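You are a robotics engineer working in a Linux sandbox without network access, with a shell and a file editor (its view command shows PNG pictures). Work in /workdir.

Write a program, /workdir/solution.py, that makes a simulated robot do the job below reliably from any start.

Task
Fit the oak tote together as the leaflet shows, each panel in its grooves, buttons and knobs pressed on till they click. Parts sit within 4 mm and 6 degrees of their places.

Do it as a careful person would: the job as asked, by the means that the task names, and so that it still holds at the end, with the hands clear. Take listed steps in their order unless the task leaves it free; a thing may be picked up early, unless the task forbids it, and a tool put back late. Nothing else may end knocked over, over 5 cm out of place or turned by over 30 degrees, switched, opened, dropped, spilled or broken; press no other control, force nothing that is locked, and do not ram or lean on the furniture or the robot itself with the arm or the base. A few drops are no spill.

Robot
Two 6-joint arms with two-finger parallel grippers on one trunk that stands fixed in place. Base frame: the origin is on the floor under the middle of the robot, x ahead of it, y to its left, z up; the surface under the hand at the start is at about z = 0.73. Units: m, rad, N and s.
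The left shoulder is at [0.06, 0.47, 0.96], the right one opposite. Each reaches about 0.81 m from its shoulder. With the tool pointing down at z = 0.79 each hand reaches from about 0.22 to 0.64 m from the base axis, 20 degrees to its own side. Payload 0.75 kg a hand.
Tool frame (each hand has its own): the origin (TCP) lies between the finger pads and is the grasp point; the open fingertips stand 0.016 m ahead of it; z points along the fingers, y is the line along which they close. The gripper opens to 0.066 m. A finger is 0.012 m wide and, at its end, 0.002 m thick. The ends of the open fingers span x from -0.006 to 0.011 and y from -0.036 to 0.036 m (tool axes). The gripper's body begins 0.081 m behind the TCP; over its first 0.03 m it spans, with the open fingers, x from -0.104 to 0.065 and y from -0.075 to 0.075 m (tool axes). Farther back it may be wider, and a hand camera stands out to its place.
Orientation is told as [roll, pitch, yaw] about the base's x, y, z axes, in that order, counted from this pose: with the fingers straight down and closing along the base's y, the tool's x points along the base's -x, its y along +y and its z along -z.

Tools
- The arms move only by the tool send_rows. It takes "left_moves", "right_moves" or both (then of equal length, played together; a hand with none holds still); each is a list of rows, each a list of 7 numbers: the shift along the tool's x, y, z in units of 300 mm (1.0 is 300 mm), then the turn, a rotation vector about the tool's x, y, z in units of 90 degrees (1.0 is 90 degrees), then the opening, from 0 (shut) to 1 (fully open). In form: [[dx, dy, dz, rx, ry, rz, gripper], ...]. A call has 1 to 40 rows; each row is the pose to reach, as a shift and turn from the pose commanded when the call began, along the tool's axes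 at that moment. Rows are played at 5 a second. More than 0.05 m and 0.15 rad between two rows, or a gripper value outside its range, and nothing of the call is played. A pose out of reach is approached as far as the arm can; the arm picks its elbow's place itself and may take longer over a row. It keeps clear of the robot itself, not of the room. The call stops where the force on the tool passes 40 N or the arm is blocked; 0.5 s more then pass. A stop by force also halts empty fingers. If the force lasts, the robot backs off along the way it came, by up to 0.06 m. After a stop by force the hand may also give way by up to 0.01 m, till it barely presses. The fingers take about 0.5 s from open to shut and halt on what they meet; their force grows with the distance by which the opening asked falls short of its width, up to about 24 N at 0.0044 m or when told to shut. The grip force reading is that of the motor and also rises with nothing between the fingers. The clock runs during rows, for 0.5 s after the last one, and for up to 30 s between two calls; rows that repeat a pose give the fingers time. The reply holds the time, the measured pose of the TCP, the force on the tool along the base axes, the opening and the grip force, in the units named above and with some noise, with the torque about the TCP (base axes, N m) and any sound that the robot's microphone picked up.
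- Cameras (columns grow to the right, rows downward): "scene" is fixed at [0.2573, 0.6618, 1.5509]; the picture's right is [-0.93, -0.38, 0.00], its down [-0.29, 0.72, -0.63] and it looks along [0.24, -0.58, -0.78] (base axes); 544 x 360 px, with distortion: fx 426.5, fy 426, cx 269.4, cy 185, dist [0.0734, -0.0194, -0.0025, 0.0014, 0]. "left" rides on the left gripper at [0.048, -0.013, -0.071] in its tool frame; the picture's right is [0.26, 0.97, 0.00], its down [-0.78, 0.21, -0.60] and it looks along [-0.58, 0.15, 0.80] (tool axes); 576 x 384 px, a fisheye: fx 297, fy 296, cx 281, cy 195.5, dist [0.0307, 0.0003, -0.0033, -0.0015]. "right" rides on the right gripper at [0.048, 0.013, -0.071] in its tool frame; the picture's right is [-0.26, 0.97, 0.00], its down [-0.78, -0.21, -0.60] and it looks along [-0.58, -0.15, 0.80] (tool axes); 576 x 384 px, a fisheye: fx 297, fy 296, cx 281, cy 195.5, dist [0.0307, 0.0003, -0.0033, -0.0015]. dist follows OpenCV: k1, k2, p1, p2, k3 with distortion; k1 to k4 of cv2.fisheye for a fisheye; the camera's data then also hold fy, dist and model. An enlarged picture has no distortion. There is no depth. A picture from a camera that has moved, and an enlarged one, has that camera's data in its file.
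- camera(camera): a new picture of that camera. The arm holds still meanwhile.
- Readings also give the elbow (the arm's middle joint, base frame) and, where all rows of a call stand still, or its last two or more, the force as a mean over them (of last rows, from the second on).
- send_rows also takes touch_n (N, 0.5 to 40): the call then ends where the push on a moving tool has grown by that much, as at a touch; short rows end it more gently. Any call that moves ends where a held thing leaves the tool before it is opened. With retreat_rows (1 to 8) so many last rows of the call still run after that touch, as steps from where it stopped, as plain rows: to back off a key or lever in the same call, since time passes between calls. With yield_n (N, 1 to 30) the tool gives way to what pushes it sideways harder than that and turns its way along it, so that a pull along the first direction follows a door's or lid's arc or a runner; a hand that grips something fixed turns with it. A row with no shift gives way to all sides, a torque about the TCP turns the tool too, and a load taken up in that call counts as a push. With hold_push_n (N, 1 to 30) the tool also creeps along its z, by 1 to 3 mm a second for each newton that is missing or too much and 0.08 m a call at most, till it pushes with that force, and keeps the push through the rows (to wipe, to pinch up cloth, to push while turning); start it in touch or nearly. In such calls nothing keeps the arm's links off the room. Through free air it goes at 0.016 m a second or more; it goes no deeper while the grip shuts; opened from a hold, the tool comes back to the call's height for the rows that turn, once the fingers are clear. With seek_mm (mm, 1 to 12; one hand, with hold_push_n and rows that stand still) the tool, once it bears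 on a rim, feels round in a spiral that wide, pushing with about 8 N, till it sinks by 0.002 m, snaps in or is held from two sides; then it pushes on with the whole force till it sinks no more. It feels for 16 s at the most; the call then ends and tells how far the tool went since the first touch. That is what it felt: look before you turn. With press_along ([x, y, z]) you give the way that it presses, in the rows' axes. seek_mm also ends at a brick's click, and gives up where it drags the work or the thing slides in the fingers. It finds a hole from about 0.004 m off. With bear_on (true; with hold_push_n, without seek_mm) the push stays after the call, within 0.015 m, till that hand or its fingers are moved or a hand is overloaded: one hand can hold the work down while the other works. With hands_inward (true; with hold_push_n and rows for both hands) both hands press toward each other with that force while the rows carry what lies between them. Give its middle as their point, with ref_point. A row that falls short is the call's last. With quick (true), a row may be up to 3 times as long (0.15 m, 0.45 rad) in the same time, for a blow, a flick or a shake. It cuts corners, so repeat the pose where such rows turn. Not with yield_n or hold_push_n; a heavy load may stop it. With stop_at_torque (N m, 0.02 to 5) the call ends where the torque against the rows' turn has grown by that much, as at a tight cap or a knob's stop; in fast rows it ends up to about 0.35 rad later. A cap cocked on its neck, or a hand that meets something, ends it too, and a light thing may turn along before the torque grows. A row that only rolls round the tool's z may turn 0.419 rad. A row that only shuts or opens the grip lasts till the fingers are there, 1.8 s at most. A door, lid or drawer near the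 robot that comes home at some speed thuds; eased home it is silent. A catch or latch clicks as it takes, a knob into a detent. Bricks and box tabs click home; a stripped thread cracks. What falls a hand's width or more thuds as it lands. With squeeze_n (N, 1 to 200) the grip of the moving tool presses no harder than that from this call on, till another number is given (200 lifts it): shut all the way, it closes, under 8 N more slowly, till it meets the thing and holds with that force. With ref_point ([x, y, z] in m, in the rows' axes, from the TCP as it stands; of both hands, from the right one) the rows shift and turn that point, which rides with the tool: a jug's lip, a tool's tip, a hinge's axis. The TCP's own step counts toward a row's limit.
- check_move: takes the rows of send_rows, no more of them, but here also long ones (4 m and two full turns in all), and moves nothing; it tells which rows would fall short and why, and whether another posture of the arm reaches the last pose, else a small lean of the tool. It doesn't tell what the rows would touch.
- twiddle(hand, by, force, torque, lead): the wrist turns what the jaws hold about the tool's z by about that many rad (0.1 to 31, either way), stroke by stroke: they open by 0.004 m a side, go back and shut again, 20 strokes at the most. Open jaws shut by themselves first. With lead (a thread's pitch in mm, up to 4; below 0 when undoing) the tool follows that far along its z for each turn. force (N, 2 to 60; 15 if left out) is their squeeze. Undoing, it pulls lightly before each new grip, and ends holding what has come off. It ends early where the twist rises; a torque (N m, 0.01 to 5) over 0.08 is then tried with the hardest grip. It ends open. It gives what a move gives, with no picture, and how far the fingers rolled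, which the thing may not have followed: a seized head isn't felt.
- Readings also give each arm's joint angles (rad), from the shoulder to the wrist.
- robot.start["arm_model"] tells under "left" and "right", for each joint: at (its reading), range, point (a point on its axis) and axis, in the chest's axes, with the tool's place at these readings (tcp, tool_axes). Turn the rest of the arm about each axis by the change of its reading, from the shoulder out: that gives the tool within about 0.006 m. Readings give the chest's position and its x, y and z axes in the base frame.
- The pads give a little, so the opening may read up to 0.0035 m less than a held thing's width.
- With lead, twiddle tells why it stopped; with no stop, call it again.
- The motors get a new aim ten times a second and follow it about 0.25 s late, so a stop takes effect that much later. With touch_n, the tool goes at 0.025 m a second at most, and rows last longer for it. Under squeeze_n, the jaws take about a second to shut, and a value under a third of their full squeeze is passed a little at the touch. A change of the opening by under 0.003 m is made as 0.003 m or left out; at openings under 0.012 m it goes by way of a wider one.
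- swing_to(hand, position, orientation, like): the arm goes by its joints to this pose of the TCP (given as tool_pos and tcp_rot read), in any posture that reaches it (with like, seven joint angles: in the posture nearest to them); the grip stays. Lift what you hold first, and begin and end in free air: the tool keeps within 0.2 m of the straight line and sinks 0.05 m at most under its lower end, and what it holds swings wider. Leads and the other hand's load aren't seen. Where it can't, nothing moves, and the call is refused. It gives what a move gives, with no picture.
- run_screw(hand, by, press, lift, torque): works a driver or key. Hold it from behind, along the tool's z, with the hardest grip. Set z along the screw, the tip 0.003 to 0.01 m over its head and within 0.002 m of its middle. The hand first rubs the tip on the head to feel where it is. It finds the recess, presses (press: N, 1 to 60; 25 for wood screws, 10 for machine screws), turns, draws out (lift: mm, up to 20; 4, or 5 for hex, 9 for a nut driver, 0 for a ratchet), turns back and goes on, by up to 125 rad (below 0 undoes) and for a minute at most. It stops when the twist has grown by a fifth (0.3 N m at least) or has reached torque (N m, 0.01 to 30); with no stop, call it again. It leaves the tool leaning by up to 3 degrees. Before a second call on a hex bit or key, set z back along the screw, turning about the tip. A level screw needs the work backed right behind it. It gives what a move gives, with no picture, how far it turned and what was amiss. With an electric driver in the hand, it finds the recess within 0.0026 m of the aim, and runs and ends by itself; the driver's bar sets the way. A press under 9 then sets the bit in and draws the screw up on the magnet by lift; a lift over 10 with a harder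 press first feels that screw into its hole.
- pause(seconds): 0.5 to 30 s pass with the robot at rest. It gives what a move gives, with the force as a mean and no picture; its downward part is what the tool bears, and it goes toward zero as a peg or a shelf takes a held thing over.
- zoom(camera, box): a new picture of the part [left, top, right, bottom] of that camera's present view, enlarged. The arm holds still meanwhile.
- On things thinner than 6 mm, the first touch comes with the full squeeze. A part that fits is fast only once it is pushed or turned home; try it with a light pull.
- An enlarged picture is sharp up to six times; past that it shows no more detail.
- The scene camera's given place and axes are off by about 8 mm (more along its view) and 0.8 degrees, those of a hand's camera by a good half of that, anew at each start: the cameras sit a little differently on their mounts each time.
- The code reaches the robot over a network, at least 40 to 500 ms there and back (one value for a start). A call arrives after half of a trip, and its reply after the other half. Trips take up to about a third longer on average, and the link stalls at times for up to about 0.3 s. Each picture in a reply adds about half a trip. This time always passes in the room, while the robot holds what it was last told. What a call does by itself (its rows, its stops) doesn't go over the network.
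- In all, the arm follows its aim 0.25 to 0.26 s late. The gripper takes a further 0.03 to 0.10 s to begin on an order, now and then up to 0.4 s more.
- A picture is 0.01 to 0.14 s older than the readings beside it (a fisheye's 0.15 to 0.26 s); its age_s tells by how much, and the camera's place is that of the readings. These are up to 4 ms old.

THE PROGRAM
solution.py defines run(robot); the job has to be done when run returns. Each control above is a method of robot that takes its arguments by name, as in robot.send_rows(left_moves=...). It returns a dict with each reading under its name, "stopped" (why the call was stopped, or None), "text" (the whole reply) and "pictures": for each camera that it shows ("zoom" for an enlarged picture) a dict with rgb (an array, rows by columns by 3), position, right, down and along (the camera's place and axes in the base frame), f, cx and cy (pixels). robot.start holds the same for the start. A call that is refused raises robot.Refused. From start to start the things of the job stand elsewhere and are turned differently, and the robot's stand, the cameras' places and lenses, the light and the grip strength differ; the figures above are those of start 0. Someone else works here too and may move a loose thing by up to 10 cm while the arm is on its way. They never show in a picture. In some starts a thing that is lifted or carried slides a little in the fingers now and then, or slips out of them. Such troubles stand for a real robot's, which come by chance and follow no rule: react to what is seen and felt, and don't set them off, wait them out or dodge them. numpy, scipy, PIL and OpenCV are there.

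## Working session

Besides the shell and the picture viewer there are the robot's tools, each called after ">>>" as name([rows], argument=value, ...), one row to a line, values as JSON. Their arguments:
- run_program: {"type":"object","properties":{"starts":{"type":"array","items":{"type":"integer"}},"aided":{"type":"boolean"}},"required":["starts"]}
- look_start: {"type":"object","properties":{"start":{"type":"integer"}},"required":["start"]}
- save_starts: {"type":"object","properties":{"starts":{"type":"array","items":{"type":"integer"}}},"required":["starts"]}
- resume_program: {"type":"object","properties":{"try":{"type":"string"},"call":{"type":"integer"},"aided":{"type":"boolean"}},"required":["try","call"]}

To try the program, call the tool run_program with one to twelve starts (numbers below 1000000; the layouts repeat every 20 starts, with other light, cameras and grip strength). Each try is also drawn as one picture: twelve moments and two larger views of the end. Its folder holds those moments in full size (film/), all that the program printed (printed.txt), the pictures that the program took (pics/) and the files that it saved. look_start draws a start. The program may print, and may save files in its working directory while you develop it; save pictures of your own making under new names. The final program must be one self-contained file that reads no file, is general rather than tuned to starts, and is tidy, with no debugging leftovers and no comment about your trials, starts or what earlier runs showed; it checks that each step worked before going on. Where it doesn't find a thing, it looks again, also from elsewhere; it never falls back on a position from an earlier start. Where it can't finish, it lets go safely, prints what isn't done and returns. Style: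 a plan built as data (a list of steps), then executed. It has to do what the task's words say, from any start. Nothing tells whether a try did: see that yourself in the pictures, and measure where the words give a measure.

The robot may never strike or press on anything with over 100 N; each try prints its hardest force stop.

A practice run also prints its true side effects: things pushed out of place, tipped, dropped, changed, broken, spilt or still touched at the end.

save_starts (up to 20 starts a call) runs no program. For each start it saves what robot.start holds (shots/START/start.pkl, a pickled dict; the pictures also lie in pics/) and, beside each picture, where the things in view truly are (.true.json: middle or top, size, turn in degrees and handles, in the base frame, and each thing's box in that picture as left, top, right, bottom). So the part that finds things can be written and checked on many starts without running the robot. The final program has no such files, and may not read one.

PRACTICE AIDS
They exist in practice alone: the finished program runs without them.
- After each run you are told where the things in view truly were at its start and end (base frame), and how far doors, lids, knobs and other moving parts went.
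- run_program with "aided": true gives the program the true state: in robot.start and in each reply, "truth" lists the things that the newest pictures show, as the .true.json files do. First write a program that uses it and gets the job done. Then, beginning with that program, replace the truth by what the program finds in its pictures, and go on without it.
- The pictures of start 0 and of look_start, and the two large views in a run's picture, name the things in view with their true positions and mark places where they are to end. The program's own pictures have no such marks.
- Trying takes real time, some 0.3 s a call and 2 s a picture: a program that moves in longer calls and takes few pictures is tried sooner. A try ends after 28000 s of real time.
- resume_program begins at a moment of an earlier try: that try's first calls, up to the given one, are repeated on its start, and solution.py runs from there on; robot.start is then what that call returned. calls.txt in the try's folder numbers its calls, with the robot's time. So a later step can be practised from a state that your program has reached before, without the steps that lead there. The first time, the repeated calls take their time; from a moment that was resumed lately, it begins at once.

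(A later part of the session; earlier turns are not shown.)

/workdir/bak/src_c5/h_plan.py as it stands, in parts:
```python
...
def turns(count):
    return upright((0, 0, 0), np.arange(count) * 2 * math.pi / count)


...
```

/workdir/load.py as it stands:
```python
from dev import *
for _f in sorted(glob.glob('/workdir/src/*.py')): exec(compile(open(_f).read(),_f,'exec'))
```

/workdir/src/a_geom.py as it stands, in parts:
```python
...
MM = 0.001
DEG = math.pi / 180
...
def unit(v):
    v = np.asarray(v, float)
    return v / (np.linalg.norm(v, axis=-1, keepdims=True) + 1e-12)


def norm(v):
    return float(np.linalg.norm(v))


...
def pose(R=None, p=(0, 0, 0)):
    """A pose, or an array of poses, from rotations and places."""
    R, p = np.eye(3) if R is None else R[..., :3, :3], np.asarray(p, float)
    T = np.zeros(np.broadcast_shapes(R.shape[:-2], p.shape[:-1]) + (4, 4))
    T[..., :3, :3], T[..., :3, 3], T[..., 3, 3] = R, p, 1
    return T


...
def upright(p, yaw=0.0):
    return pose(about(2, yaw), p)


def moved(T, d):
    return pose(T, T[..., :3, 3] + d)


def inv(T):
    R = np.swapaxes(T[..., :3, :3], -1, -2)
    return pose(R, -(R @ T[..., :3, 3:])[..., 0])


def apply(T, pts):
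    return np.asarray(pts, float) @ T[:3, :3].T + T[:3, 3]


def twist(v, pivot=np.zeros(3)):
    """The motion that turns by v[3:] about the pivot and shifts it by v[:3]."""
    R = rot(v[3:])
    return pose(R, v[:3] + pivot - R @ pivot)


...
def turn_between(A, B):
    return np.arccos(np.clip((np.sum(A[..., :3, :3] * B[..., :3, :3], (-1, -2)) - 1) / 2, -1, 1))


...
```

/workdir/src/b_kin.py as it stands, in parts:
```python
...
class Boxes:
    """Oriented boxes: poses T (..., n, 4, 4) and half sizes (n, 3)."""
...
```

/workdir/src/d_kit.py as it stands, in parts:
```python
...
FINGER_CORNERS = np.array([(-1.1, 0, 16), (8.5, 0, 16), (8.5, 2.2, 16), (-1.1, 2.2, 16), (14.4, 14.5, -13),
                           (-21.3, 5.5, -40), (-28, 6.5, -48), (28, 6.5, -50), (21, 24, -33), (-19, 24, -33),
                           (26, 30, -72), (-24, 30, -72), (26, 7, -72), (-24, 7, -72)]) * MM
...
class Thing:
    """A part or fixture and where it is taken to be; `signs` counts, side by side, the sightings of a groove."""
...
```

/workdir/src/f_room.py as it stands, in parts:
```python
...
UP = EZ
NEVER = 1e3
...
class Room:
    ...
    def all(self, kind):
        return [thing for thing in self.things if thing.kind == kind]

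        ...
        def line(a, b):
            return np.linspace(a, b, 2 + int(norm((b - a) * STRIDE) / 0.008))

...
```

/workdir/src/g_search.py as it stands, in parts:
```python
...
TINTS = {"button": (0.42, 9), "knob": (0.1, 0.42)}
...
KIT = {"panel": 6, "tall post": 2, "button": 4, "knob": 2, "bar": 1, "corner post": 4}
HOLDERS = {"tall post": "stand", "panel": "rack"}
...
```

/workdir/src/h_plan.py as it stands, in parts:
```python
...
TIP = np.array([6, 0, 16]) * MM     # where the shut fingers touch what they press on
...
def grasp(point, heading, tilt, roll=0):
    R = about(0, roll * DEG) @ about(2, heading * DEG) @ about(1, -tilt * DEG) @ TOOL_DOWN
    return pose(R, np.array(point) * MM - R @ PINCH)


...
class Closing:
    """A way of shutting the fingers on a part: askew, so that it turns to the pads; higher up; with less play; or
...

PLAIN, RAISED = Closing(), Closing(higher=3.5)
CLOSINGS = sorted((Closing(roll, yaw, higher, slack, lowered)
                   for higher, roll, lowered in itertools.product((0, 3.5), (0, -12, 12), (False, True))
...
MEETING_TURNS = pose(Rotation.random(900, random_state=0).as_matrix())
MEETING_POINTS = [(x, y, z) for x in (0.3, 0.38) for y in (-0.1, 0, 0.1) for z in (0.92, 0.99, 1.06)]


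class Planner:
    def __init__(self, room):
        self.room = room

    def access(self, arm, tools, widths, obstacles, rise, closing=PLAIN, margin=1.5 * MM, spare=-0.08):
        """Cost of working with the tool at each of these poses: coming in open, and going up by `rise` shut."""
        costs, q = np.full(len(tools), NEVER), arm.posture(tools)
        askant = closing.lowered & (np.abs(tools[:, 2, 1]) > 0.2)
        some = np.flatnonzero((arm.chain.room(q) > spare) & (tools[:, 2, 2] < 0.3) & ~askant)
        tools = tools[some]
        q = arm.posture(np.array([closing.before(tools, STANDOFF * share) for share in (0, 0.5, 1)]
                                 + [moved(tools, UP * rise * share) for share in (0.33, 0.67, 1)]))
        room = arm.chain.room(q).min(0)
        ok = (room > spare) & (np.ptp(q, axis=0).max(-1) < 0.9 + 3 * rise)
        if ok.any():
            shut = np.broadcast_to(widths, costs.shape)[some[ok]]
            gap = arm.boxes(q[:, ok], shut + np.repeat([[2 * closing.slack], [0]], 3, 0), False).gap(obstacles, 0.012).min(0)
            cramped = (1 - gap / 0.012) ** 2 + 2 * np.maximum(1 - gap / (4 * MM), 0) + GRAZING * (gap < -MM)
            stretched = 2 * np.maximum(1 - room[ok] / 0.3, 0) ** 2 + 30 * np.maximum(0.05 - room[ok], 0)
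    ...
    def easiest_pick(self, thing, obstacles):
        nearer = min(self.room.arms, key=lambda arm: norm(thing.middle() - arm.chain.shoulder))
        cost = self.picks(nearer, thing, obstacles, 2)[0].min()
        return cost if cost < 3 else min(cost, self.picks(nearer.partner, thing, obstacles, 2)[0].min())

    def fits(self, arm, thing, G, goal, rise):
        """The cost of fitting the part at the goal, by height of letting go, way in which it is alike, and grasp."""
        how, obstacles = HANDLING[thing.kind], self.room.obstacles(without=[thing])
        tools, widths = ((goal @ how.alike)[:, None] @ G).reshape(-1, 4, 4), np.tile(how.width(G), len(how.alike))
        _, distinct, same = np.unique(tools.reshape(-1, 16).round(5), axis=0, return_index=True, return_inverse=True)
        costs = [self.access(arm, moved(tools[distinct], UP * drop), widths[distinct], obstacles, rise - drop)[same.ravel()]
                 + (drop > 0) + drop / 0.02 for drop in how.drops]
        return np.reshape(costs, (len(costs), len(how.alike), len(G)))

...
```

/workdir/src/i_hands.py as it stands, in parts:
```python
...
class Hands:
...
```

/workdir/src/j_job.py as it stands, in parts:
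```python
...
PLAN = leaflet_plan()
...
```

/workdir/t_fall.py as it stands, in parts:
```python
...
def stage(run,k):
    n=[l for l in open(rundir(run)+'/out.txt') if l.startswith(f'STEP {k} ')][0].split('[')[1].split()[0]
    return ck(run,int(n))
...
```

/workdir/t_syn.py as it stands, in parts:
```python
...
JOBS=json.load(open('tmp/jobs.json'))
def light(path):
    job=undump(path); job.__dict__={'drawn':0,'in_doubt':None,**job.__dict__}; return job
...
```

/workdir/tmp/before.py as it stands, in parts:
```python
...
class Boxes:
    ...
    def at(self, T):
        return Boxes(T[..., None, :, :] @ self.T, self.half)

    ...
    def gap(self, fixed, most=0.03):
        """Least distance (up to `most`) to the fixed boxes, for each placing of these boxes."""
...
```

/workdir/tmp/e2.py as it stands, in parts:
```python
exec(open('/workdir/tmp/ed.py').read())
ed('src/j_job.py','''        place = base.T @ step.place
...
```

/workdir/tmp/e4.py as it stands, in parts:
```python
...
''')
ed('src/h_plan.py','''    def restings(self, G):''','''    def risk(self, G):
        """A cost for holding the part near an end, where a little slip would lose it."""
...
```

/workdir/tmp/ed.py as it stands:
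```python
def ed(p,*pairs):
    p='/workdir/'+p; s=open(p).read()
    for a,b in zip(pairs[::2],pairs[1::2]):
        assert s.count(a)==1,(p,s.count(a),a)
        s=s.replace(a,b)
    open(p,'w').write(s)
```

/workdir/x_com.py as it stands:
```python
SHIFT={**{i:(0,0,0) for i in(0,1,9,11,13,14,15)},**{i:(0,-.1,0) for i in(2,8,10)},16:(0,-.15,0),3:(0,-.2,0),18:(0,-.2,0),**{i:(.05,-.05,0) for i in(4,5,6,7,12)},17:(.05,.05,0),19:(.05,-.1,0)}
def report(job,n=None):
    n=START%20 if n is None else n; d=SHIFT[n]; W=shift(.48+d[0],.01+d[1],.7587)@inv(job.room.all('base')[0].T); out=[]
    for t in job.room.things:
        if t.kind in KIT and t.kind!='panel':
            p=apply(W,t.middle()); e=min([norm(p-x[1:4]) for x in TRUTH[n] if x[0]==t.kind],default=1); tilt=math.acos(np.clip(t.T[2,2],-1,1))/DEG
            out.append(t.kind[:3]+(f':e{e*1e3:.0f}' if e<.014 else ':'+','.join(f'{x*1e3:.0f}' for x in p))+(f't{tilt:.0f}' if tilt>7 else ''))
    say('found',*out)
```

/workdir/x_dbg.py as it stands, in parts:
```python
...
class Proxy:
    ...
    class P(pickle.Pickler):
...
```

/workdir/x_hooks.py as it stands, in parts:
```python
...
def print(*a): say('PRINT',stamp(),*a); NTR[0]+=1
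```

```bash
cd /workdir; cp -r src bak/src_c13a
sed -n 1,155p src/a_geom.py; sed -n '/^class Boxes/,/^class Shape/p' src/*.py
```

```text
"""Fits the oak tote together with two soft-jointed arms.

The hand cameras calibrate the arms on the base board and find the parts by their edges. PLAN lists the parts in the
leaflet's order. Job.do picks each one up, passes it on or sets it down where that eases the reach, steers it into its
hole, grooves or pin by sight, presses buttons and knobs till they click, and measures the result before going on.
"""
import itertools
import math
from collections import Counter

import cv2
import numpy as np
from scipy import ndimage
from scipy.linalg import block_diag
from scipy.sparse.csgraph import dijkstra
from scipy.spatial import ConvexHull, KDTree
from scipy.spatial.distance import cdist
from scipy.spatial.transform import Rotation

# --------------------------------------------------------------------------------------
# Poses (4 x 4 matrices, metres) and cameras
# --------------------------------------------------------------------------------------
EX, EY, EZ = np.eye(3)
MM = 0.001
DEG = math.pi / 180
TOOL_DOWN = np.diag([-1.0, 1.0, -1.0])


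def unit(v):
    v = np.asarray(v, float)
    return v / (np.linalg.norm(v, axis=-1, keepdims=True) + 1e-12)


def norm(v):
    return float(np.linalg.norm(v))


def first(pair):
    return pair[0]


def wrap(angle, period=2 * math.pi):
    return (angle + period / 2) % period - period / 2


def rot(vec):
    return cv2.Rodrigues(np.asarray(vec, float).reshape(3, 1))[0]


def about(axis, angles):
    """Rotations about the x, y or z axis (0, 1, 2) for an array of angles."""
    angles = np.asarray(angles, float)
    R = np.zeros(angles.shape + (3, 3))
    i, j = (axis + 1) % 3, (axis + 2) % 3
    R[..., axis, axis] = 1
    R[..., i, i] = R[..., j, j] = np.cos(angles)
    R[..., j, i] = np.sin(angles)
    R[..., i, j] = -R[..., j, i]
    return R


def rotvec(R):
    return Rotation.from_matrix(R[..., :3, :3]).as_rotvec()


def pose(R=None, p=(0, 0, 0)):
    """A pose, or an array of poses, from rotations and places."""
    R, p = np.eye(3) if R is None else R[..., :3, :3], np.asarray(p, float)
    T = np.zeros(np.broadcast_shapes(R.shape[:-2], p.shape[:-1]) + (4, 4))
    T[..., :3, :3], T[..., :3, 3], T[..., 3, 3] = R, p, 1
    return T


def shift(x=0.0, y=0.0, z=0.0):
    return pose(None, (x, y, z))


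def upright(p, yaw=0.0):
    return pose(about(2, yaw), p)


def moved(T, d):
    return pose(T, T[..., :3, 3] + d)


def inv(T):
    R = np.swapaxes(T[..., :3, :3], -1, -2)
    return pose(R, -(R @ T[..., :3, 3:])[..., 0])


def apply(T, pts):
    return np.asarray(pts, float) @ T[:3, :3].T + T[:3, 3]


def twist(v, pivot=np.zeros(3)):
    """The motion that turns by v[3:] about the pivot and shifts it by v[:3]."""
    R = rot(v[3:])
    return pose(R, v[:3] + pivot - R @ pivot)


def untwist(T, pivot=np.zeros(3)):
    return np.r_[apply(T, pivot) - pivot, rotvec(T)]


def turns(count):
    return upright((0, 0, 0), np.arange(count) * 2 * math.pi / count)


def yaw_of(T):
    return math.atan2(T[1, 0], T[0, 0])


def turn_between(A, B):
    return np.arccos(np.clip((np.sum(A[..., :3, :3] * B[..., :3, :3], (-1, -2)) - 1) / 2, -1, 1))


def blend(A, B, s):
    return pose(A[:3, :3] @ rot(s * rotvec(A[:3, :3].T @ B[:3, :3])), (1 - s) * A[:3, 3] + s * B[:3, 3])


def shares(steps):
    """Even shares of a way, up to the whole of it, for more than so many steps."""
    return np.linspace(0, 1, 2 + int(steps))[1:]


def axes_from(z, y):
    """Rotation with the given z axis and a y axis as near to y as it can be."""
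    z = unit(z)
    y = unit(y - z * np.dot(y, z))
    return np.column_stack([np.cross(y, z), y, z])


def nearest_rotation(M):
    U, _, Vt = np.linalg.svd(M)
    return U @ Vt


def spread(shifts, turns, axes=np.eye(3)):
    """Covariance of a motion from its standard deviations, in mm and degrees, along the given axes."""
    A = np.kron(np.eye(2), axes[:3, :3])
    return A @ np.diag(np.r_[np.ones(3) * shifts * MM, np.ones(3) * turns * DEG] ** 2) @ A.T


def lever_to(start, end):
    """Turns a twist about one point into the same twist about another."""
    A = np.eye(6)
    A[:3, 3:] = np.cross(np.eye(3), end - start).T
    return A


def carried(cov, start, end):
    """The covariance of a twist about one point, told about another."""
    A = lever_to(start, end)
    return A @ cov @ A.T

class Boxes:
    """Oriented boxes: poses T (..., n, 4, 4) and half sizes (n, 3)."""

    def __init__(self, T=np.zeros((0, 4, 4)), half=np.zeros((0, 3))):
        self.T, self.half = T, half

    @staticmethod
    def between(corners):
        """From pairs of lowest and highest corners."""
        corners = np.array(corners, float).reshape(-1, 2, 3)
        return Boxes(pose(None, corners.mean(1)), np.abs(corners[:, 1] - corners[:, 0]) / 2)

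    def at(self, T):
        return Boxes(T[..., None, :, :] @ self.T, self.half)

    def __add__(self, other):
        lead = np.broadcast_shapes(self.T.shape[:-3], other.T.shape[:-3])
        return Boxes(np.concatenate([np.broadcast_to(b.T, lead + b.T.shape[-3:]) for b in (self, other)], -3),
                     np.vstack([self.half, other.half]))

    def bounds(self):
        return self.T[..., :3, 3], (np.abs(self.T[..., :3, :3]) @ self.half[..., None])[..., 0]

    def gap(self, fixed, most=0.03):
        """Least distance (up to `most`) to the fixed boxes, for each placing of these boxes."""
        flat = Boxes(self.T.reshape((-1,) + self.T.shape[-3:]), self.half)
        if len(flat.T) > 500:
            lots = np.array_split(flat.T, 1 + len(flat.T) // 500)
            return np.concatenate([Boxes(T, self.half).gap(fixed, most) for T in lots]).reshape(self.T.shape[:-3])
        (c, e), (fc, fe) = flat.bounds(), fixed.bounds()
        out = np.full(len(c), most)
        near = np.ones(c.shape[:2] + (len(fc),), bool)
        for k in range(3):
            near &= np.abs(c[:, :, None, k] - fc[:, k]) < e[:, :, None, k] + (fe[:, k] + most)
        m, i, j = np.nonzero(near)
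        if len(m):
            X = inv(fixed.T)[j] @ flat.T[m, i]
            R, t, a, b = X[:, :3, :3], X[:, :3, 3], fixed.half[j], self.half[i]
            Q = np.abs(R)
            best = np.maximum((np.abs(t) - a - np.einsum("nij,nj->ni", Q, b)).max(1),
                              (np.abs(np.einsum("nij,ni->nj", R, t)) - b - np.einsum("nij,ni->nj", Q, a)).max(1))
            nxt, prv = [1, 2, 0], [2, 0, 1]
            across = (np.abs(t[:, prv, None] * R[:, nxt] - t[:, nxt, None] * R[:, prv])
                      - a[:, nxt, None] * Q[:, prv] - a[:, prv, None] * Q[:, nxt]
                      - b[:, None, nxt] * Q[:, :, prv] - b[:, None, prv] * Q[:, :, nxt])
            size = np.sqrt(np.maximum(1 - R * R, 1e-9))
            np.minimum.at(out, m, np.maximum(best, np.where(size > 0.05, across / size, -1).max((1, 2))))
        return out.reshape(self.T.shape[:-3])


# --------------------------------------------------------------------------------------
# Shapes, and fitting their edges to pictures
# --------------------------------------------------------------------------------------
class Shape:
```

```bash
cd /workdir; python - <<'E'
exec(open('/workdir/tmp/ed.py').read())
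ed('src/h_plan.py',
'''PLAIN, RAISED = Closing(), Closing(higher=3.5)
''','''PLAIN, RAISED, SHUT = Closing(), Closing(higher=3.5), Closing(slack=0)
''',
'''MEETING_POINTS = [(x, y, z) for x in (0.3, 0.38) for y in (-0.1, 0, 0.1) for z in (0.92, 0.99, 1.06)]

''','''MEETING_POINTS = [(x, y, z) for x in (0.3, 0.38) for y in (-0.1, 0, 0.1) for z in (0.92, 0.99, 1.06)]
POINTING = np.array([grasp((0, 0, 0), heading, tilt) for heading in range(0, 360, 15) for tilt in (5, 20, 35, 50, 62)])
STRETCHES = np.arange(1, 7) * 10 * MM   # how far a part may be nudged


def nudges(thing):
    """The ways to push a low part along: where the fingertips meet it, their way, and its poses after STRETCHES."""
    middle, corners, sizes = thing.middle(), thing.corners(), np.ptp(thing.shape.extent, axis=0)
    lengthwise, inertia = thing.T[:3, sizes.argmax()], np.mean(np.sum((corners - middle)[:, :2] ** 2, 1))
    sides = upright(middle, math.atan2(lengthwise[1], lengthwise[0])) @ turns(12 if thing.kind in TINTS else 4)
    for side in sides if np.ptp(corners[:, 2]) < 0.045 else ():
        depth, width, _ = -apply(inv(side), corners).min(0)
        for aside in (-0.6, 0, 0.6) if width > 0.03 else (0,):
            point, way, motions = apply(side, (-depth, aside * width, 0)), side[:3, 0], [np.eye(4)]
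            for done in STRETCHES - STRETCHES[0]:
                lever = (point + way * done - apply(motions[-1], middle)) * (1, 1, 0)
                turn = np.cross(lever, way) / (inertia + lever @ lever)
                motions.append(twist(np.r_[way, turn] * STRETCHES[0], point + way * done) @ motions[-1])
            yield point + np.outer((-0.2, 0.31), UP) * sizes.min(), way, np.array(motions[1:]) @ thing.T

''',
'''    def fits(self, arm, thing, G, goal, rise):
''','''    def nudging(self, thing):
        """The pushes after which a part can be picked up: cost, arm, and the tool's first and last pose."""
        obstacles, bulk, options = self.room.obstacles(without=[thing]), thing.shape.bulk, []
        nearest = min(thing.T[0, 3], self.room.mat.corners()[:, 0].min() + 0.02)
        tips = pose(POINTING, -POINTING[:, :3, :3] @ TIP)
        tips = moved(tips, -np.outer((tips[:, 2] @ np.c_[FINGER_CORNERS, np.ones(len(FINGER_CORNERS))].T).min(1), UP))
        for points, way, poses in nudges(thing):
            free = (bulk.at(poses).gap(obstacles) > min(bulk.at(thing.T).gap(obstacles), 0) - 3 * MM) & (poses[:, 0, 3] >= nearest)
            starts, hands = np.concatenate([moved(tips, point - way * 16 * MM) for point in points]), {}
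            for arm in self.room.arms:
                hands[arm] = self.access(arm, starts, 0, obstacles + bulk.at(thing.T), 0, SHUT, -3 * MM)
            for stretch, T in zip(STRETCHES[np.logical_and.accumulate(free)], poses):
                ends = moved(starts, way * (stretch + 10 * MM))
                for arm, costs in hands.items():
                    some = costs < NEVER
                    costs[some] = np.maximum(costs[some], self.access(arm, ends[some], 0, obstacles, 0, SHUT, -3 * MM))
                arm = min(hands, key=lambda arm: hands[arm].min())
                k = hands[arm].argmin()
                if hands[arm][k] < NEVER:
                    cost = hands[arm][k] / 2 + 30 * stretch + self.easiest_pick(Thing(thing.kind, T), obstacles)
                    options += [(cost, arm, starts[k], ends[k], T)] * bool(cost < NEVER)
        return options

    def fits(self, arm, thing, G, goal, rise):
''')
E
cat > t_nud.py <<'E'
# t_nud.py syn1 syn2 fall_RUN ... : do nudges help where there is no grasp
from off import *
import time, t_syn, t_fall
np.set_printoptions(precision=0,suppress=True)
def test(job,t,tag):
    room=job.room; t0=time.time(); obs=room.obstacles(without=[t]); now=job.planner.easiest_pick(t,obs)
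    if now<NEVER: return 'pick' if now<30 else 'graze'
    opts=job.planner.nudging(t)
    if not opts:
        print('NONE',tag,t.kind,t.middle()*1e3,f'tilt {math.degrees(math.acos(t.T[2,2])):.0f} ax{math.degrees(math.atan2(t.T[1,2],t.T[0,2])):.0f} {time.time()-t0:.0f}s',flush=True); return 'none'
    c,arm,a,b,T=min(opts,key=first)
    if V: print(tag,t.kind,t.middle()*1e3,len(opts),f'cost {c:.0f}',arm.name,(b-a)[:3,3]*1e3,f'tilt {math.degrees(math.acos(-a[2,2])):.0f} turn {turn_between(T,t.T)/DEG:.0f} after {job.planner.easiest_pick(Thing(t.kind,T),obs):.0f} {time.time()-t0:.0f}s',flush=True)
    return 'nudge'
V='-v' in sys.argv
for f in [a for a in sys.argv[1:] if a!='-v']:
    res=Counter()
    if f.startswith('syn'):
        jobs={}
        for L,kind,T,cost in pickle.load(open(f'tmp/{f}.pkl','rb')):
            if L not in jobs: jobs[L]=t_syn.light(t_syn.JOBS[str(L)])
            job=jobs[L]; keep=job.room.things; t=Thing(kind,T)
            job.room.things=[x for x in keep if x.kind not in KIT or x.kind=='panel']+[Thing('tall post',job.tote['base'].T@s.place) for s in PLAN[:2]]*(T[2,2]>.9)+[x for x in keep if x.kind=='tall post']*(T[2,2]<.9)+[t]
            res[kind+' lying'*bool(T[2,2]<.7),test(job,t,L)]+=1; job.room.things=keep
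    else:
        jobs={}
        for kind,T,c,cost in pickle.load(open(f'tmp/{f}.pkl','rb')):
            if kind not in jobs: jobs[kind]=t_fall.stage(f[5:],t_fall.STAGE[kind])
            job=jobs[kind]; t=[x for x in job.room.all(kind) if not x.placed][0]; t.T=T
            res[kind,c[:3],test(job,t,c)]+=1
    print(f,sorted(res.items()),flush=True)
E
export OMP_NUM_THREADS=1 OPENBLAS_NUM_THREADS=1
(timeout 570 python t_nud.py -v syn1 > tmp/f1.txt 2>&1 &) ; timeout 570 python t_nud.py fall_043_start159 > tmp/f2.txt 2>&1; sleep 3; cat tmp/f1.txt tmp/f2.txt
```

```text
Traceback (most recent call last):
  File "/workdir/t_nud.py", line 22, in <module>
    job.room.things=[x for x in keep if x.kind not in KIT or x.kind=='panel']+[Thing('tall post',job.tote['base'].T@s.place) for s in PLAN[:2]]*(T[2,2]>.9)+[x for x in keep if x.kind=='tall post']*(T[2,2]<.9)+[t]
                                                                              ~~~~~~~~~~~~~~~~~~~~~~~~~~~~~~~~~~~~~~~~~~~~~~~~~~~~~~~~~~~~~~~~~^^~~~~~~~~~~
TypeError: can't multiply sequence by non-int of type 'numpy.bool'
NONE free corner post [ 617. -143.  753.] tilt 90 ax90 0s
NONE free corner post [662.  72. 753.] tilt 90 ax-165 0s
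NONE top corner post [599.  -5. 772.] tilt 90 ax180 1s
NONE free corner post [ 537. -245.  753.] tilt 90 ax180 9s
NONE flush corner post [ 640. -294.  753.] tilt 90 ax-65 1s
NONE top-flush corner post [594. -16. 772.] tilt 90 ax-30 1s
NONE top-flush corner post [587. -45. 772.] tilt 90 ax54 0s
NONE top-flush corner post [ 602. -134.  772.] tilt 90 ax75 0s
NONE flush corner post [628. -10. 753.] tilt 90 ax-70 0s
NONE flush corner post [640. -12. 753.] tilt 90 ax-50 0s
NONE flush tall post [667.  49. 753.] tilt 90 ax180 0s
NONE flush tall post [677. -70. 753.] tilt 90 ax42 0s
NONE flush tall post [644.  25. 753.] tilt 90 ax88 0s
NONE flush tall post [ 479. -396.  753.] tilt 90 ax-0 4s
NONE free tall post [666.   3. 753.] tilt 90 ax-110 0s
NONE flush tall post [655.   4. 753.] tilt 90 ax131 0s
NONE free tall post [664. -54. 753.] tilt 90 ax-81 0s
NONE top button [ 559. -113.  775.] tilt 90 ax-149 3s
NONE top-flush button [ 565. -173.  768.] tilt 180 ax179 5s
NONE top-flush button [603. -15. 768.] tilt 0 ax0 1s
NONE top-flush button [571. -64. 775.] tilt 90 ax179 1s
NONE top button [ 551. -161.  775.] tilt 90 ax137 7s
NONE free bar [ 616. -143.  753.] tilt 90 ax-0 2s
NONE flush bar [667. -71. 749.] tilt 0 ax0 1s
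NONE top-flush bar [491. -53. 772.] tilt 90 ax-0 2s
NONE top-flush bar [560. -64. 772.] tilt 90 ax-0 2s
NONE top-flush bar [ 557. -132.  769.] tilt 0 ax0 1s
NONE free bar [662. -55. 749.] tilt 0 ax0 0s
NONE flush knob [ 615. -215.  753.] tilt 90 ax90 10s
NONE top-flush knob [567. -54. 773.] tilt 90 ax-90 2s
NONE top-flush knob [600.  -5. 773.] tilt 90 ax180 1s
NONE top-flush knob [ 559. -113.  772.] tilt 0 ax0 3s
NONE top-flush knob [ 566. -173.  772.] tilt 180 ax-90 4s
NONE top-flush knob [557. -81. 772.] tilt 180 ax180 2s
NONE free knob [ 662. -148.  753.] tilt 90 ax106 1s
NONE top-flush knob [ 510. -187.  773.] tilt 90 ax142 3s
NONE top knob [ 551. -161.  773.] tilt 90 ax137 2s
fall_043_start159 [(('bar', 'flu', 'graze'), 1), (('bar', 'flu', 'none'), 1), (('bar', 'flu', 'nudge'), 2), (('bar', 'fre', 'none'), 2), (('bar', 'fre', 'nudge'), 2), (('bar', 'top', 'none'), 3), (('button', 'flu', 'graze'), 2), (('button', 'fre', 'graze'), 1), (('button', 'top', 'graze'), 1), (('button', 'top', 'none'), 5), (('button', 'top', 'nudge'), 1), (('corner post', 'flu', 'graze'), 1), (('corner post', 'flu', 'none'), 3), (('corner post', 'flu', 'nudge'), 4), (('corner post', 'fre', 'graze'), 1), (('corner post', 'fre', 'none'), 3), (('corner post', 'fre', 'nudge'), 1), (('corner post', 'top', 'none'), 4), (('knob', 'flu', 'none'), 1), (('knob', 'fre', 'none'), 1), (('knob', 'top', 'none'), 7), (('tall post', 'flu', 'graze'), 1), (('tall post', 'flu', 'none'), 5), (('tall post', 'flu', 'nudge'), 4), (('tall post', 'fre', 'none'), 2), (('tall post', 'fre', 'nudge'), 2)]
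```

```bash
cd /workdir; sed -i 's/\*(T\[2,2\]>.9)/*bool(T[2,2]>.9)/; s/\*(T\[2,2\]<.9)/*bool(T[2,2]<.9)/' t_nud.py
export OMP_NUM_THREADS=1 OPENBLAS_NUM_THREADS=1
(timeout 570 python t_nud.py -v syn1 > tmp/f1.txt 2>&1 &) ; timeout 570 python t_nud.py syn2 > tmp/f2.txt 2>&1; sleep 8; cat tmp/f1.txt tmp/f2.txt
```

```text
NONE 7 corner post [753. 258. 744.] tilt 90 ax59 1s
NONE 7 corner post [749. 244. 744.] tilt 90 ax41 1s
NONE 8 corner post [665.  88. 756.] tilt 90 ax144 1s
NONE 6 corner post [714. 157. 747.] tilt 90 ax53 0s
NONE 16 corner post [662.  40. 746.] tilt 90 ax-90 0s
8 corner post [699. 252. 744.] 11 cost 6 left [-51.  31.   0.] tilt 35 turn 33 after 4 4s
NONE 5 corner post [724. 155. 756.] tilt 90 ax9 0s
NONE 6 corner post [764. 297. 744.] tilt 90 ax65 1s
5 corner post [741. 303. 744.] 7 cost 6 left [-49.  50.   0.] tilt 50 turn 40 after 1 3s
NONE 7 corner post [741. 175. 747.] tilt 90 ax171 0s
NONE 4 button [673.  53. 750.] tilt 2 ax94 1s
NONE 17 corner post [708.  71. 779.] tilt 0 ax13 0s
NONE 18 corner post [727. 150. 744.] tilt 90 ax93 0s
NONE 6 corner post [743. 154. 747.] tilt 90 ax-76 0s
NONE 4 corner post [741. 242. 744.] tilt 90 ax40 1s
NONE 5 knob [ 711. -158.  745.] tilt 95 ax92 0s
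NONE 11 knob [ 663. -133.  745.] tilt 95 ax-64 3s
3 corner post [702. 176. 743.] 3 cost 12 left [-65.  27.   0.] tilt 50 turn 40 after 7 4s
NONE 2 corner post [661.  82. 756.] tilt 90 ax-5 0s
NONE 19 corner post [737. 125. 747.] tilt 90 ax-21 0s
NONE 12 corner post [698. 153. 755.] tilt 90 ax153 0s
18 corner post [684. 125. 744.] 5 cost 6 left [-18.  47.   0.] tilt 50 turn 26 after 2 1s
syn1 [(('button', 'graze'), 1), (('button', 'none'), 1), (('corner post', 'none'), 1), (('corner post', 'pick'), 3), (('corner post lying', 'graze'), 1), (('corner post lying', 'none'), 14), (('corner post lying', 'nudge'), 4), (('knob', 'graze'), 1), (('knob lying', 'graze'), 7), (('knob lying', 'none'), 2)]
NONE 6 knob [ 710. -169.  745.] tilt 95 ax-146 1s
NONE 4 corner post [781. 290. 744.] tilt 90 ax47 1s
NONE 12 knob [ 716. -183.  744.] tilt 95 ax-110 1s
NONE 19 corner post [728. 106. 756.] tilt 90 ax12 0s
NONE 12 corner post [717. 153. 746.] tilt 90 ax49 0s
NONE 7 knob [ 706. -169.  745.] tilt 95 ax151 1s
NONE 15 corner post [679. 206. 747.] tilt 90 ax-98 1s
NONE 5 knob [ 704. -169.  745.] tilt 95 ax162 0s
NONE 6 corner post [728. 154. 747.] tilt 90 ax60 0s
NONE 5 corner post [744. 168. 747.] tilt 90 ax21 0s
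NONE 6 corner post [712. 150. 756.] tilt 90 ax-38 0s
NONE 6 knob [ 724. -211.  745.] tilt 95 ax9 0s
NONE 18 corner post [653.  22. 757.] tilt 90 ax52 0s
syn2 [(('corner post', 'pick'), 4), (('corner post lying', 'none'), 8), (('corner post lying', 'nudge'), 14), (('knob lying', 'graze'), 5), (('knob lying', 'none'), 5), (('knob lying', 'nudge'), 3)]
```

```bash
cd /workdir; cat > t_nud2.py <<'E'
from off import *
import t_syn
np.set_printoptions(precision=0,suppress=True)
tiles=[]
cases=[c for f in('syn1','syn2') for c in pickle.load(open(f'tmp/{f}.pkl','rb')) if c[3]>=NEVER and c[2][2,2]<.7]
for L,kind,T,cost in cases[::2][:24]:
    job=t_syn.light(t_syn.JOBS[str(L)]); room=job.room; t=Thing(kind,T); m=t.middle()
    room.things=[x for x in room.things if x.kind not in KIT or x.kind in HOLDERS]+[t]
    im=np.full((260,260,3),255,np.uint8); P=lambda p:(int(130-(p[1]-m[1])*1e3),int(130-(p[0]-m[0])*1e3))
    def draw(b,col):
        for B,h in zip(b.T,b.half):
            c=apply(B,np.array(list(itertools.product((-1,1),repeat=3)))*h); cv2.polylines(im,[cv2.convexHull(np.array([P(p) for p in c]))],True,col)
    draw(Boxes(room.furniture.T[1:2],room.furniture.half[1:2]),(0,0,0)); draw(Boxes(room.furniture.T[2:],room.furniture.half[2:]),(0,0,255)); draw(room.fringe,(200,200,200))
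    for x in room.things: draw(x.shape.bulk.at(x.T),(0,140,0) if x is t else (200,0,0))
    arm=min(room.arms,key=lambda a:norm(m-a.chain.shoulder)); cv2.line(im,P(m),P(m+unit((arm.chain.shoulder-m)*(1,1,0))*.1),(255,0,255))
    n=len(job.planner.nudging(t))
    cv2.putText(im,f'{L} {m[:2]*1e3} d{norm((m-arm.chain.shoulder)[:2])*1e3:.0f} n{n}',(3,250),0,.45,(0,0,0)); cv2.rectangle(im,(0,0),(259,259),(128,128,128)); tiles.append(im)
while len(tiles)%6: tiles.append(tiles[0]*0)
cv2.imwrite('tmp/nud.png',np.vstack([np.hstack(tiles[i:i+6]) for i in range(0,len(tiles),6)]))
E
export OMP_NUM_THREADS=1 OPENBLAS_NUM_THREADS=1; python t_nud2.py; cat src/b_kin.py | sed -n 1,115p | grep -n "def room" -A14
```

```text
62:    def room(self, q):
63-        """The angle left, less a reserve, to a straight elbow or wrist, or to a joint's end, where it reads -0.08."""
64-        ends = np.minimum(q - self.range[:, 0], self.range[:, 1] - q).min(-1) - 0.04
65-        return np.min([ends, 2 * ends, q[..., 2] - self.crank - 0.22, q[..., 4] - 0.22], 0)
66-
67-
68-class Boxes:
69-    """Oriented boxes: poses T (..., n, 4, 4) and half sizes (n, 3)."""
70-
71-    def __init__(self, T=np.zeros((0, 4, 4)), half=np.zeros((0, 3))):
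72-        self.T, self.half = T, half
73-
74-    @staticmethod
75-    def between(corners):
76-        """From pairs of lowest and highest corners."""
```

View /workdir/tmp/nud.png

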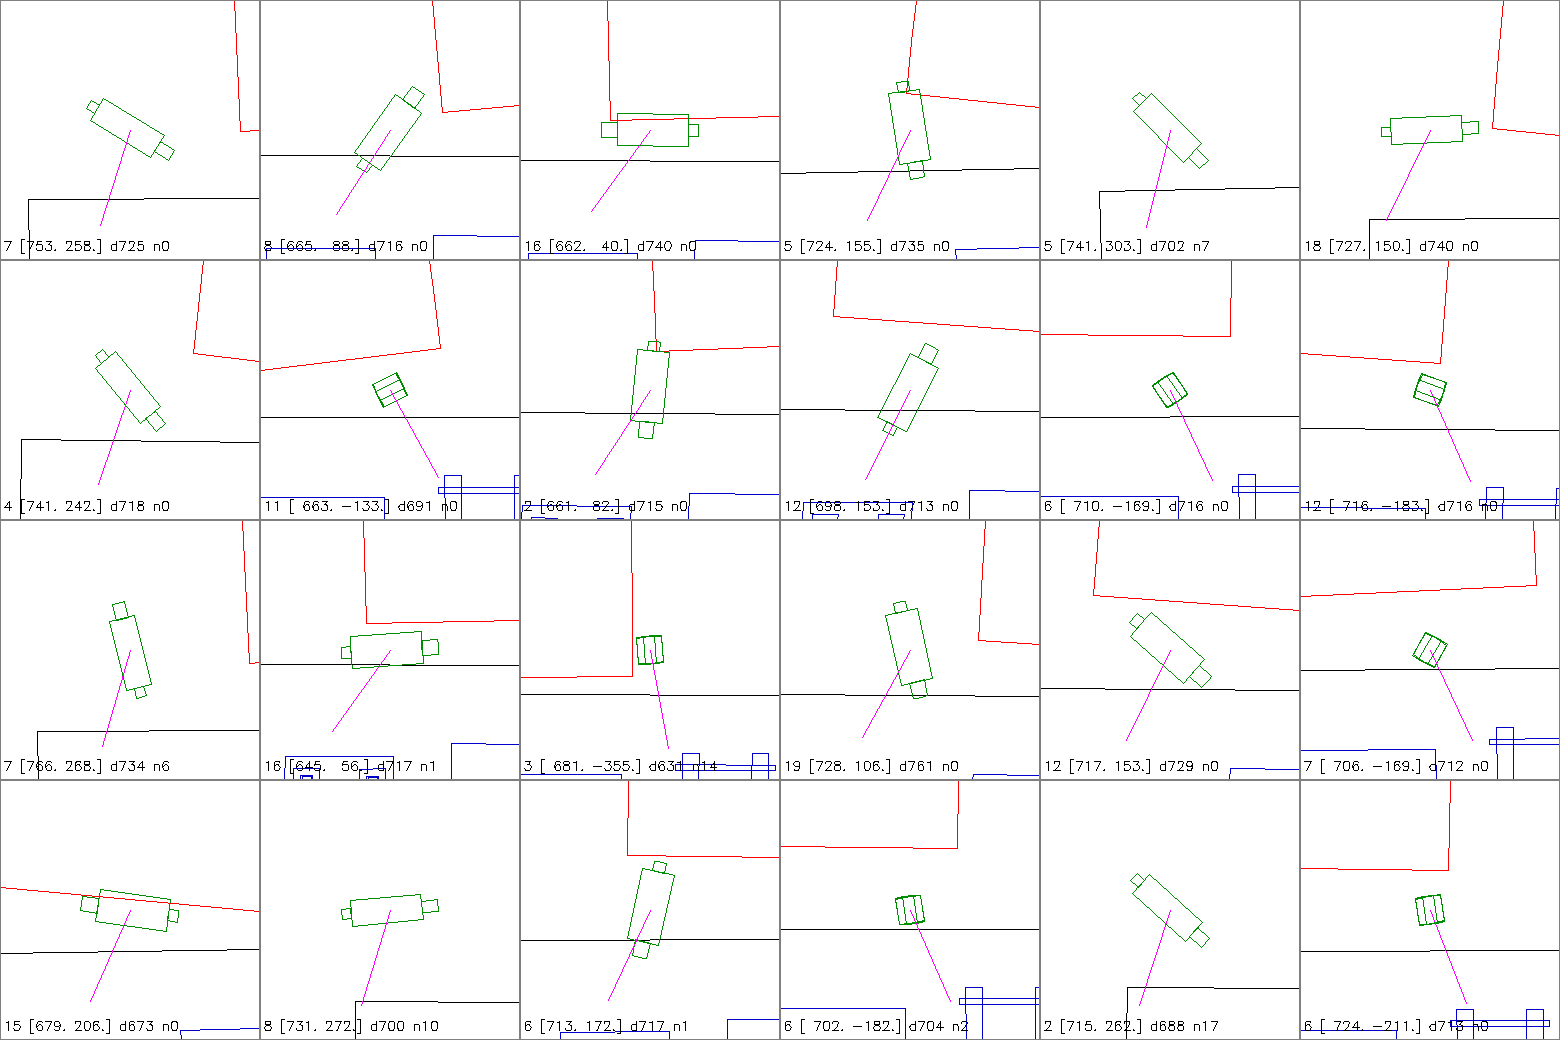

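```bash
cd /workdir; cat > t_nud2.py <<'E'
from off import *
import t_syn,time
np.set_printoptions(precision=0,suppress=True)
tiles=[]; res=Counter()
def stages(job,kind,keep):
    base=job.tote['base'].T
    for n in {'corner post':(2,0),'button':(12,6,2,0),'knob':(17,12,6,2,0),'bar':(16,12,6,2,0)}[kind]:
        yield [x for x in keep if x.kind not in KIT or x.kind=='panel' and n<12 or x.kind=='tall post' and n<2]+[Thing(s.kind,base@s.place) for s in PLAN[:n]]
cases=[c for f in sys.argv[2:] for c in pickle.load(open(f'tmp/{f}.pkl','rb'))]
for L,kind,T,cost in cases:
    job=t_syn.light(t_syn.JOBS[str(L)]); room=job.room; t=Thing(kind,T); m=t.middle(); S=list(stages(job,kind,room.things)); c=NEVER
    for s in S: room.things=s+[t]; c=min(c,job.planner.easiest_pick(t,room.obstacles(without=[t])))
    r='pick' if c<30 else 'graze' if c<NEVER else 'none'
    for s in S if r=='none' else ():
        room.things=s+[t]
        if job.planner.nudging(t): r='nudge'; break
    res[kind+' lying'*bool(T[2,2]<.7),r]+=1
    if r!='none': continue
    room.things=S[0]+[t]
    im=np.full((260,260,3),255,np.uint8); P=lambda p:(int(130-(p[1]-m[1])*1e3),int(130-(p[0]-m[0])*1e3))
    def draw(b,col):
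        for B,h in zip(b.T,b.half):
            c=apply(B,np.array(list(itertools.product((-1,1),repeat=3)))*h); cv2.polylines(im,[cv2.convexHull(np.array([P(p) for p in c]))],True,col)
    draw(Boxes(room.furniture.T[1:2],room.furniture.half[1:2]),(0,0,0)); draw(Boxes(room.furniture.T[2:],room.furniture.half[2:]),(0,0,255)); draw(room.fringe,(200,200,200))
    for x in room.things: draw(x.shape.bulk.at(x.T),(0,140,0) if x is t else (200,0,0))
    arm=min(room.arms,key=lambda a:norm(m-a.chain.shoulder)); cv2.line(im,P(m),P(m+unit((arm.chain.shoulder-m)*(1,1,0))*.1),(255,0,255))
    cv2.putText(im,f'{L} {m[:2]*1e3} d{norm((m-arm.chain.shoulder)[:2])*1e3:.0f}',(3,250),0,.45,(0,0,0)); cv2.rectangle(im,(0,0),(259,259),(128,128,128)); tiles.append(im)
while len(tiles)%6: tiles.append(tiles[0]*0)
cv2.imwrite(f'tmp/nud{sys.argv[1]}.png',np.vstack([np.hstack(tiles[i:i+6]) for i in range(0,len(tiles),6)])); print(sorted(res.items()))
E
export OMP_NUM_THREADS=1 OPENBLAS_NUM_THREADS=1; python t_nud2.py a syn1 & python t_nud2.py b syn2; wait; python -c "
import cv2,numpy as np; cv2.imwrite('tmp/nud.png',np.vstack([cv2.imread(f'tmp/nud{k}.png') for k in 'ab']))"
```

```text
[(('button', 'graze'), 1), (('button', 'none'), 1), (('corner post', 'none'), 1), (('corner post', 'pick'), 3), (('corner post lying', 'none'), 7), (('corner post lying', 'nudge'), 6), (('corner post lying', 'pick'), 6), (('knob', 'pick'), 1), (('knob lying', 'graze'), 7), (('knob lying', 'none'), 1), (('knob lying', 'pick'), 1)]
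[(('corner post', 'pick'), 4), (('corner post lying', 'none'), 6), (('corner post lying', 'nudge'), 10), (('corner post lying', 'pick'), 6), (('knob lying', 'graze'), 7), (('knob lying', 'none'), 2), (('knob lying', 'nudge'), 1), (('knob lying', 'pick'), 3)]
```

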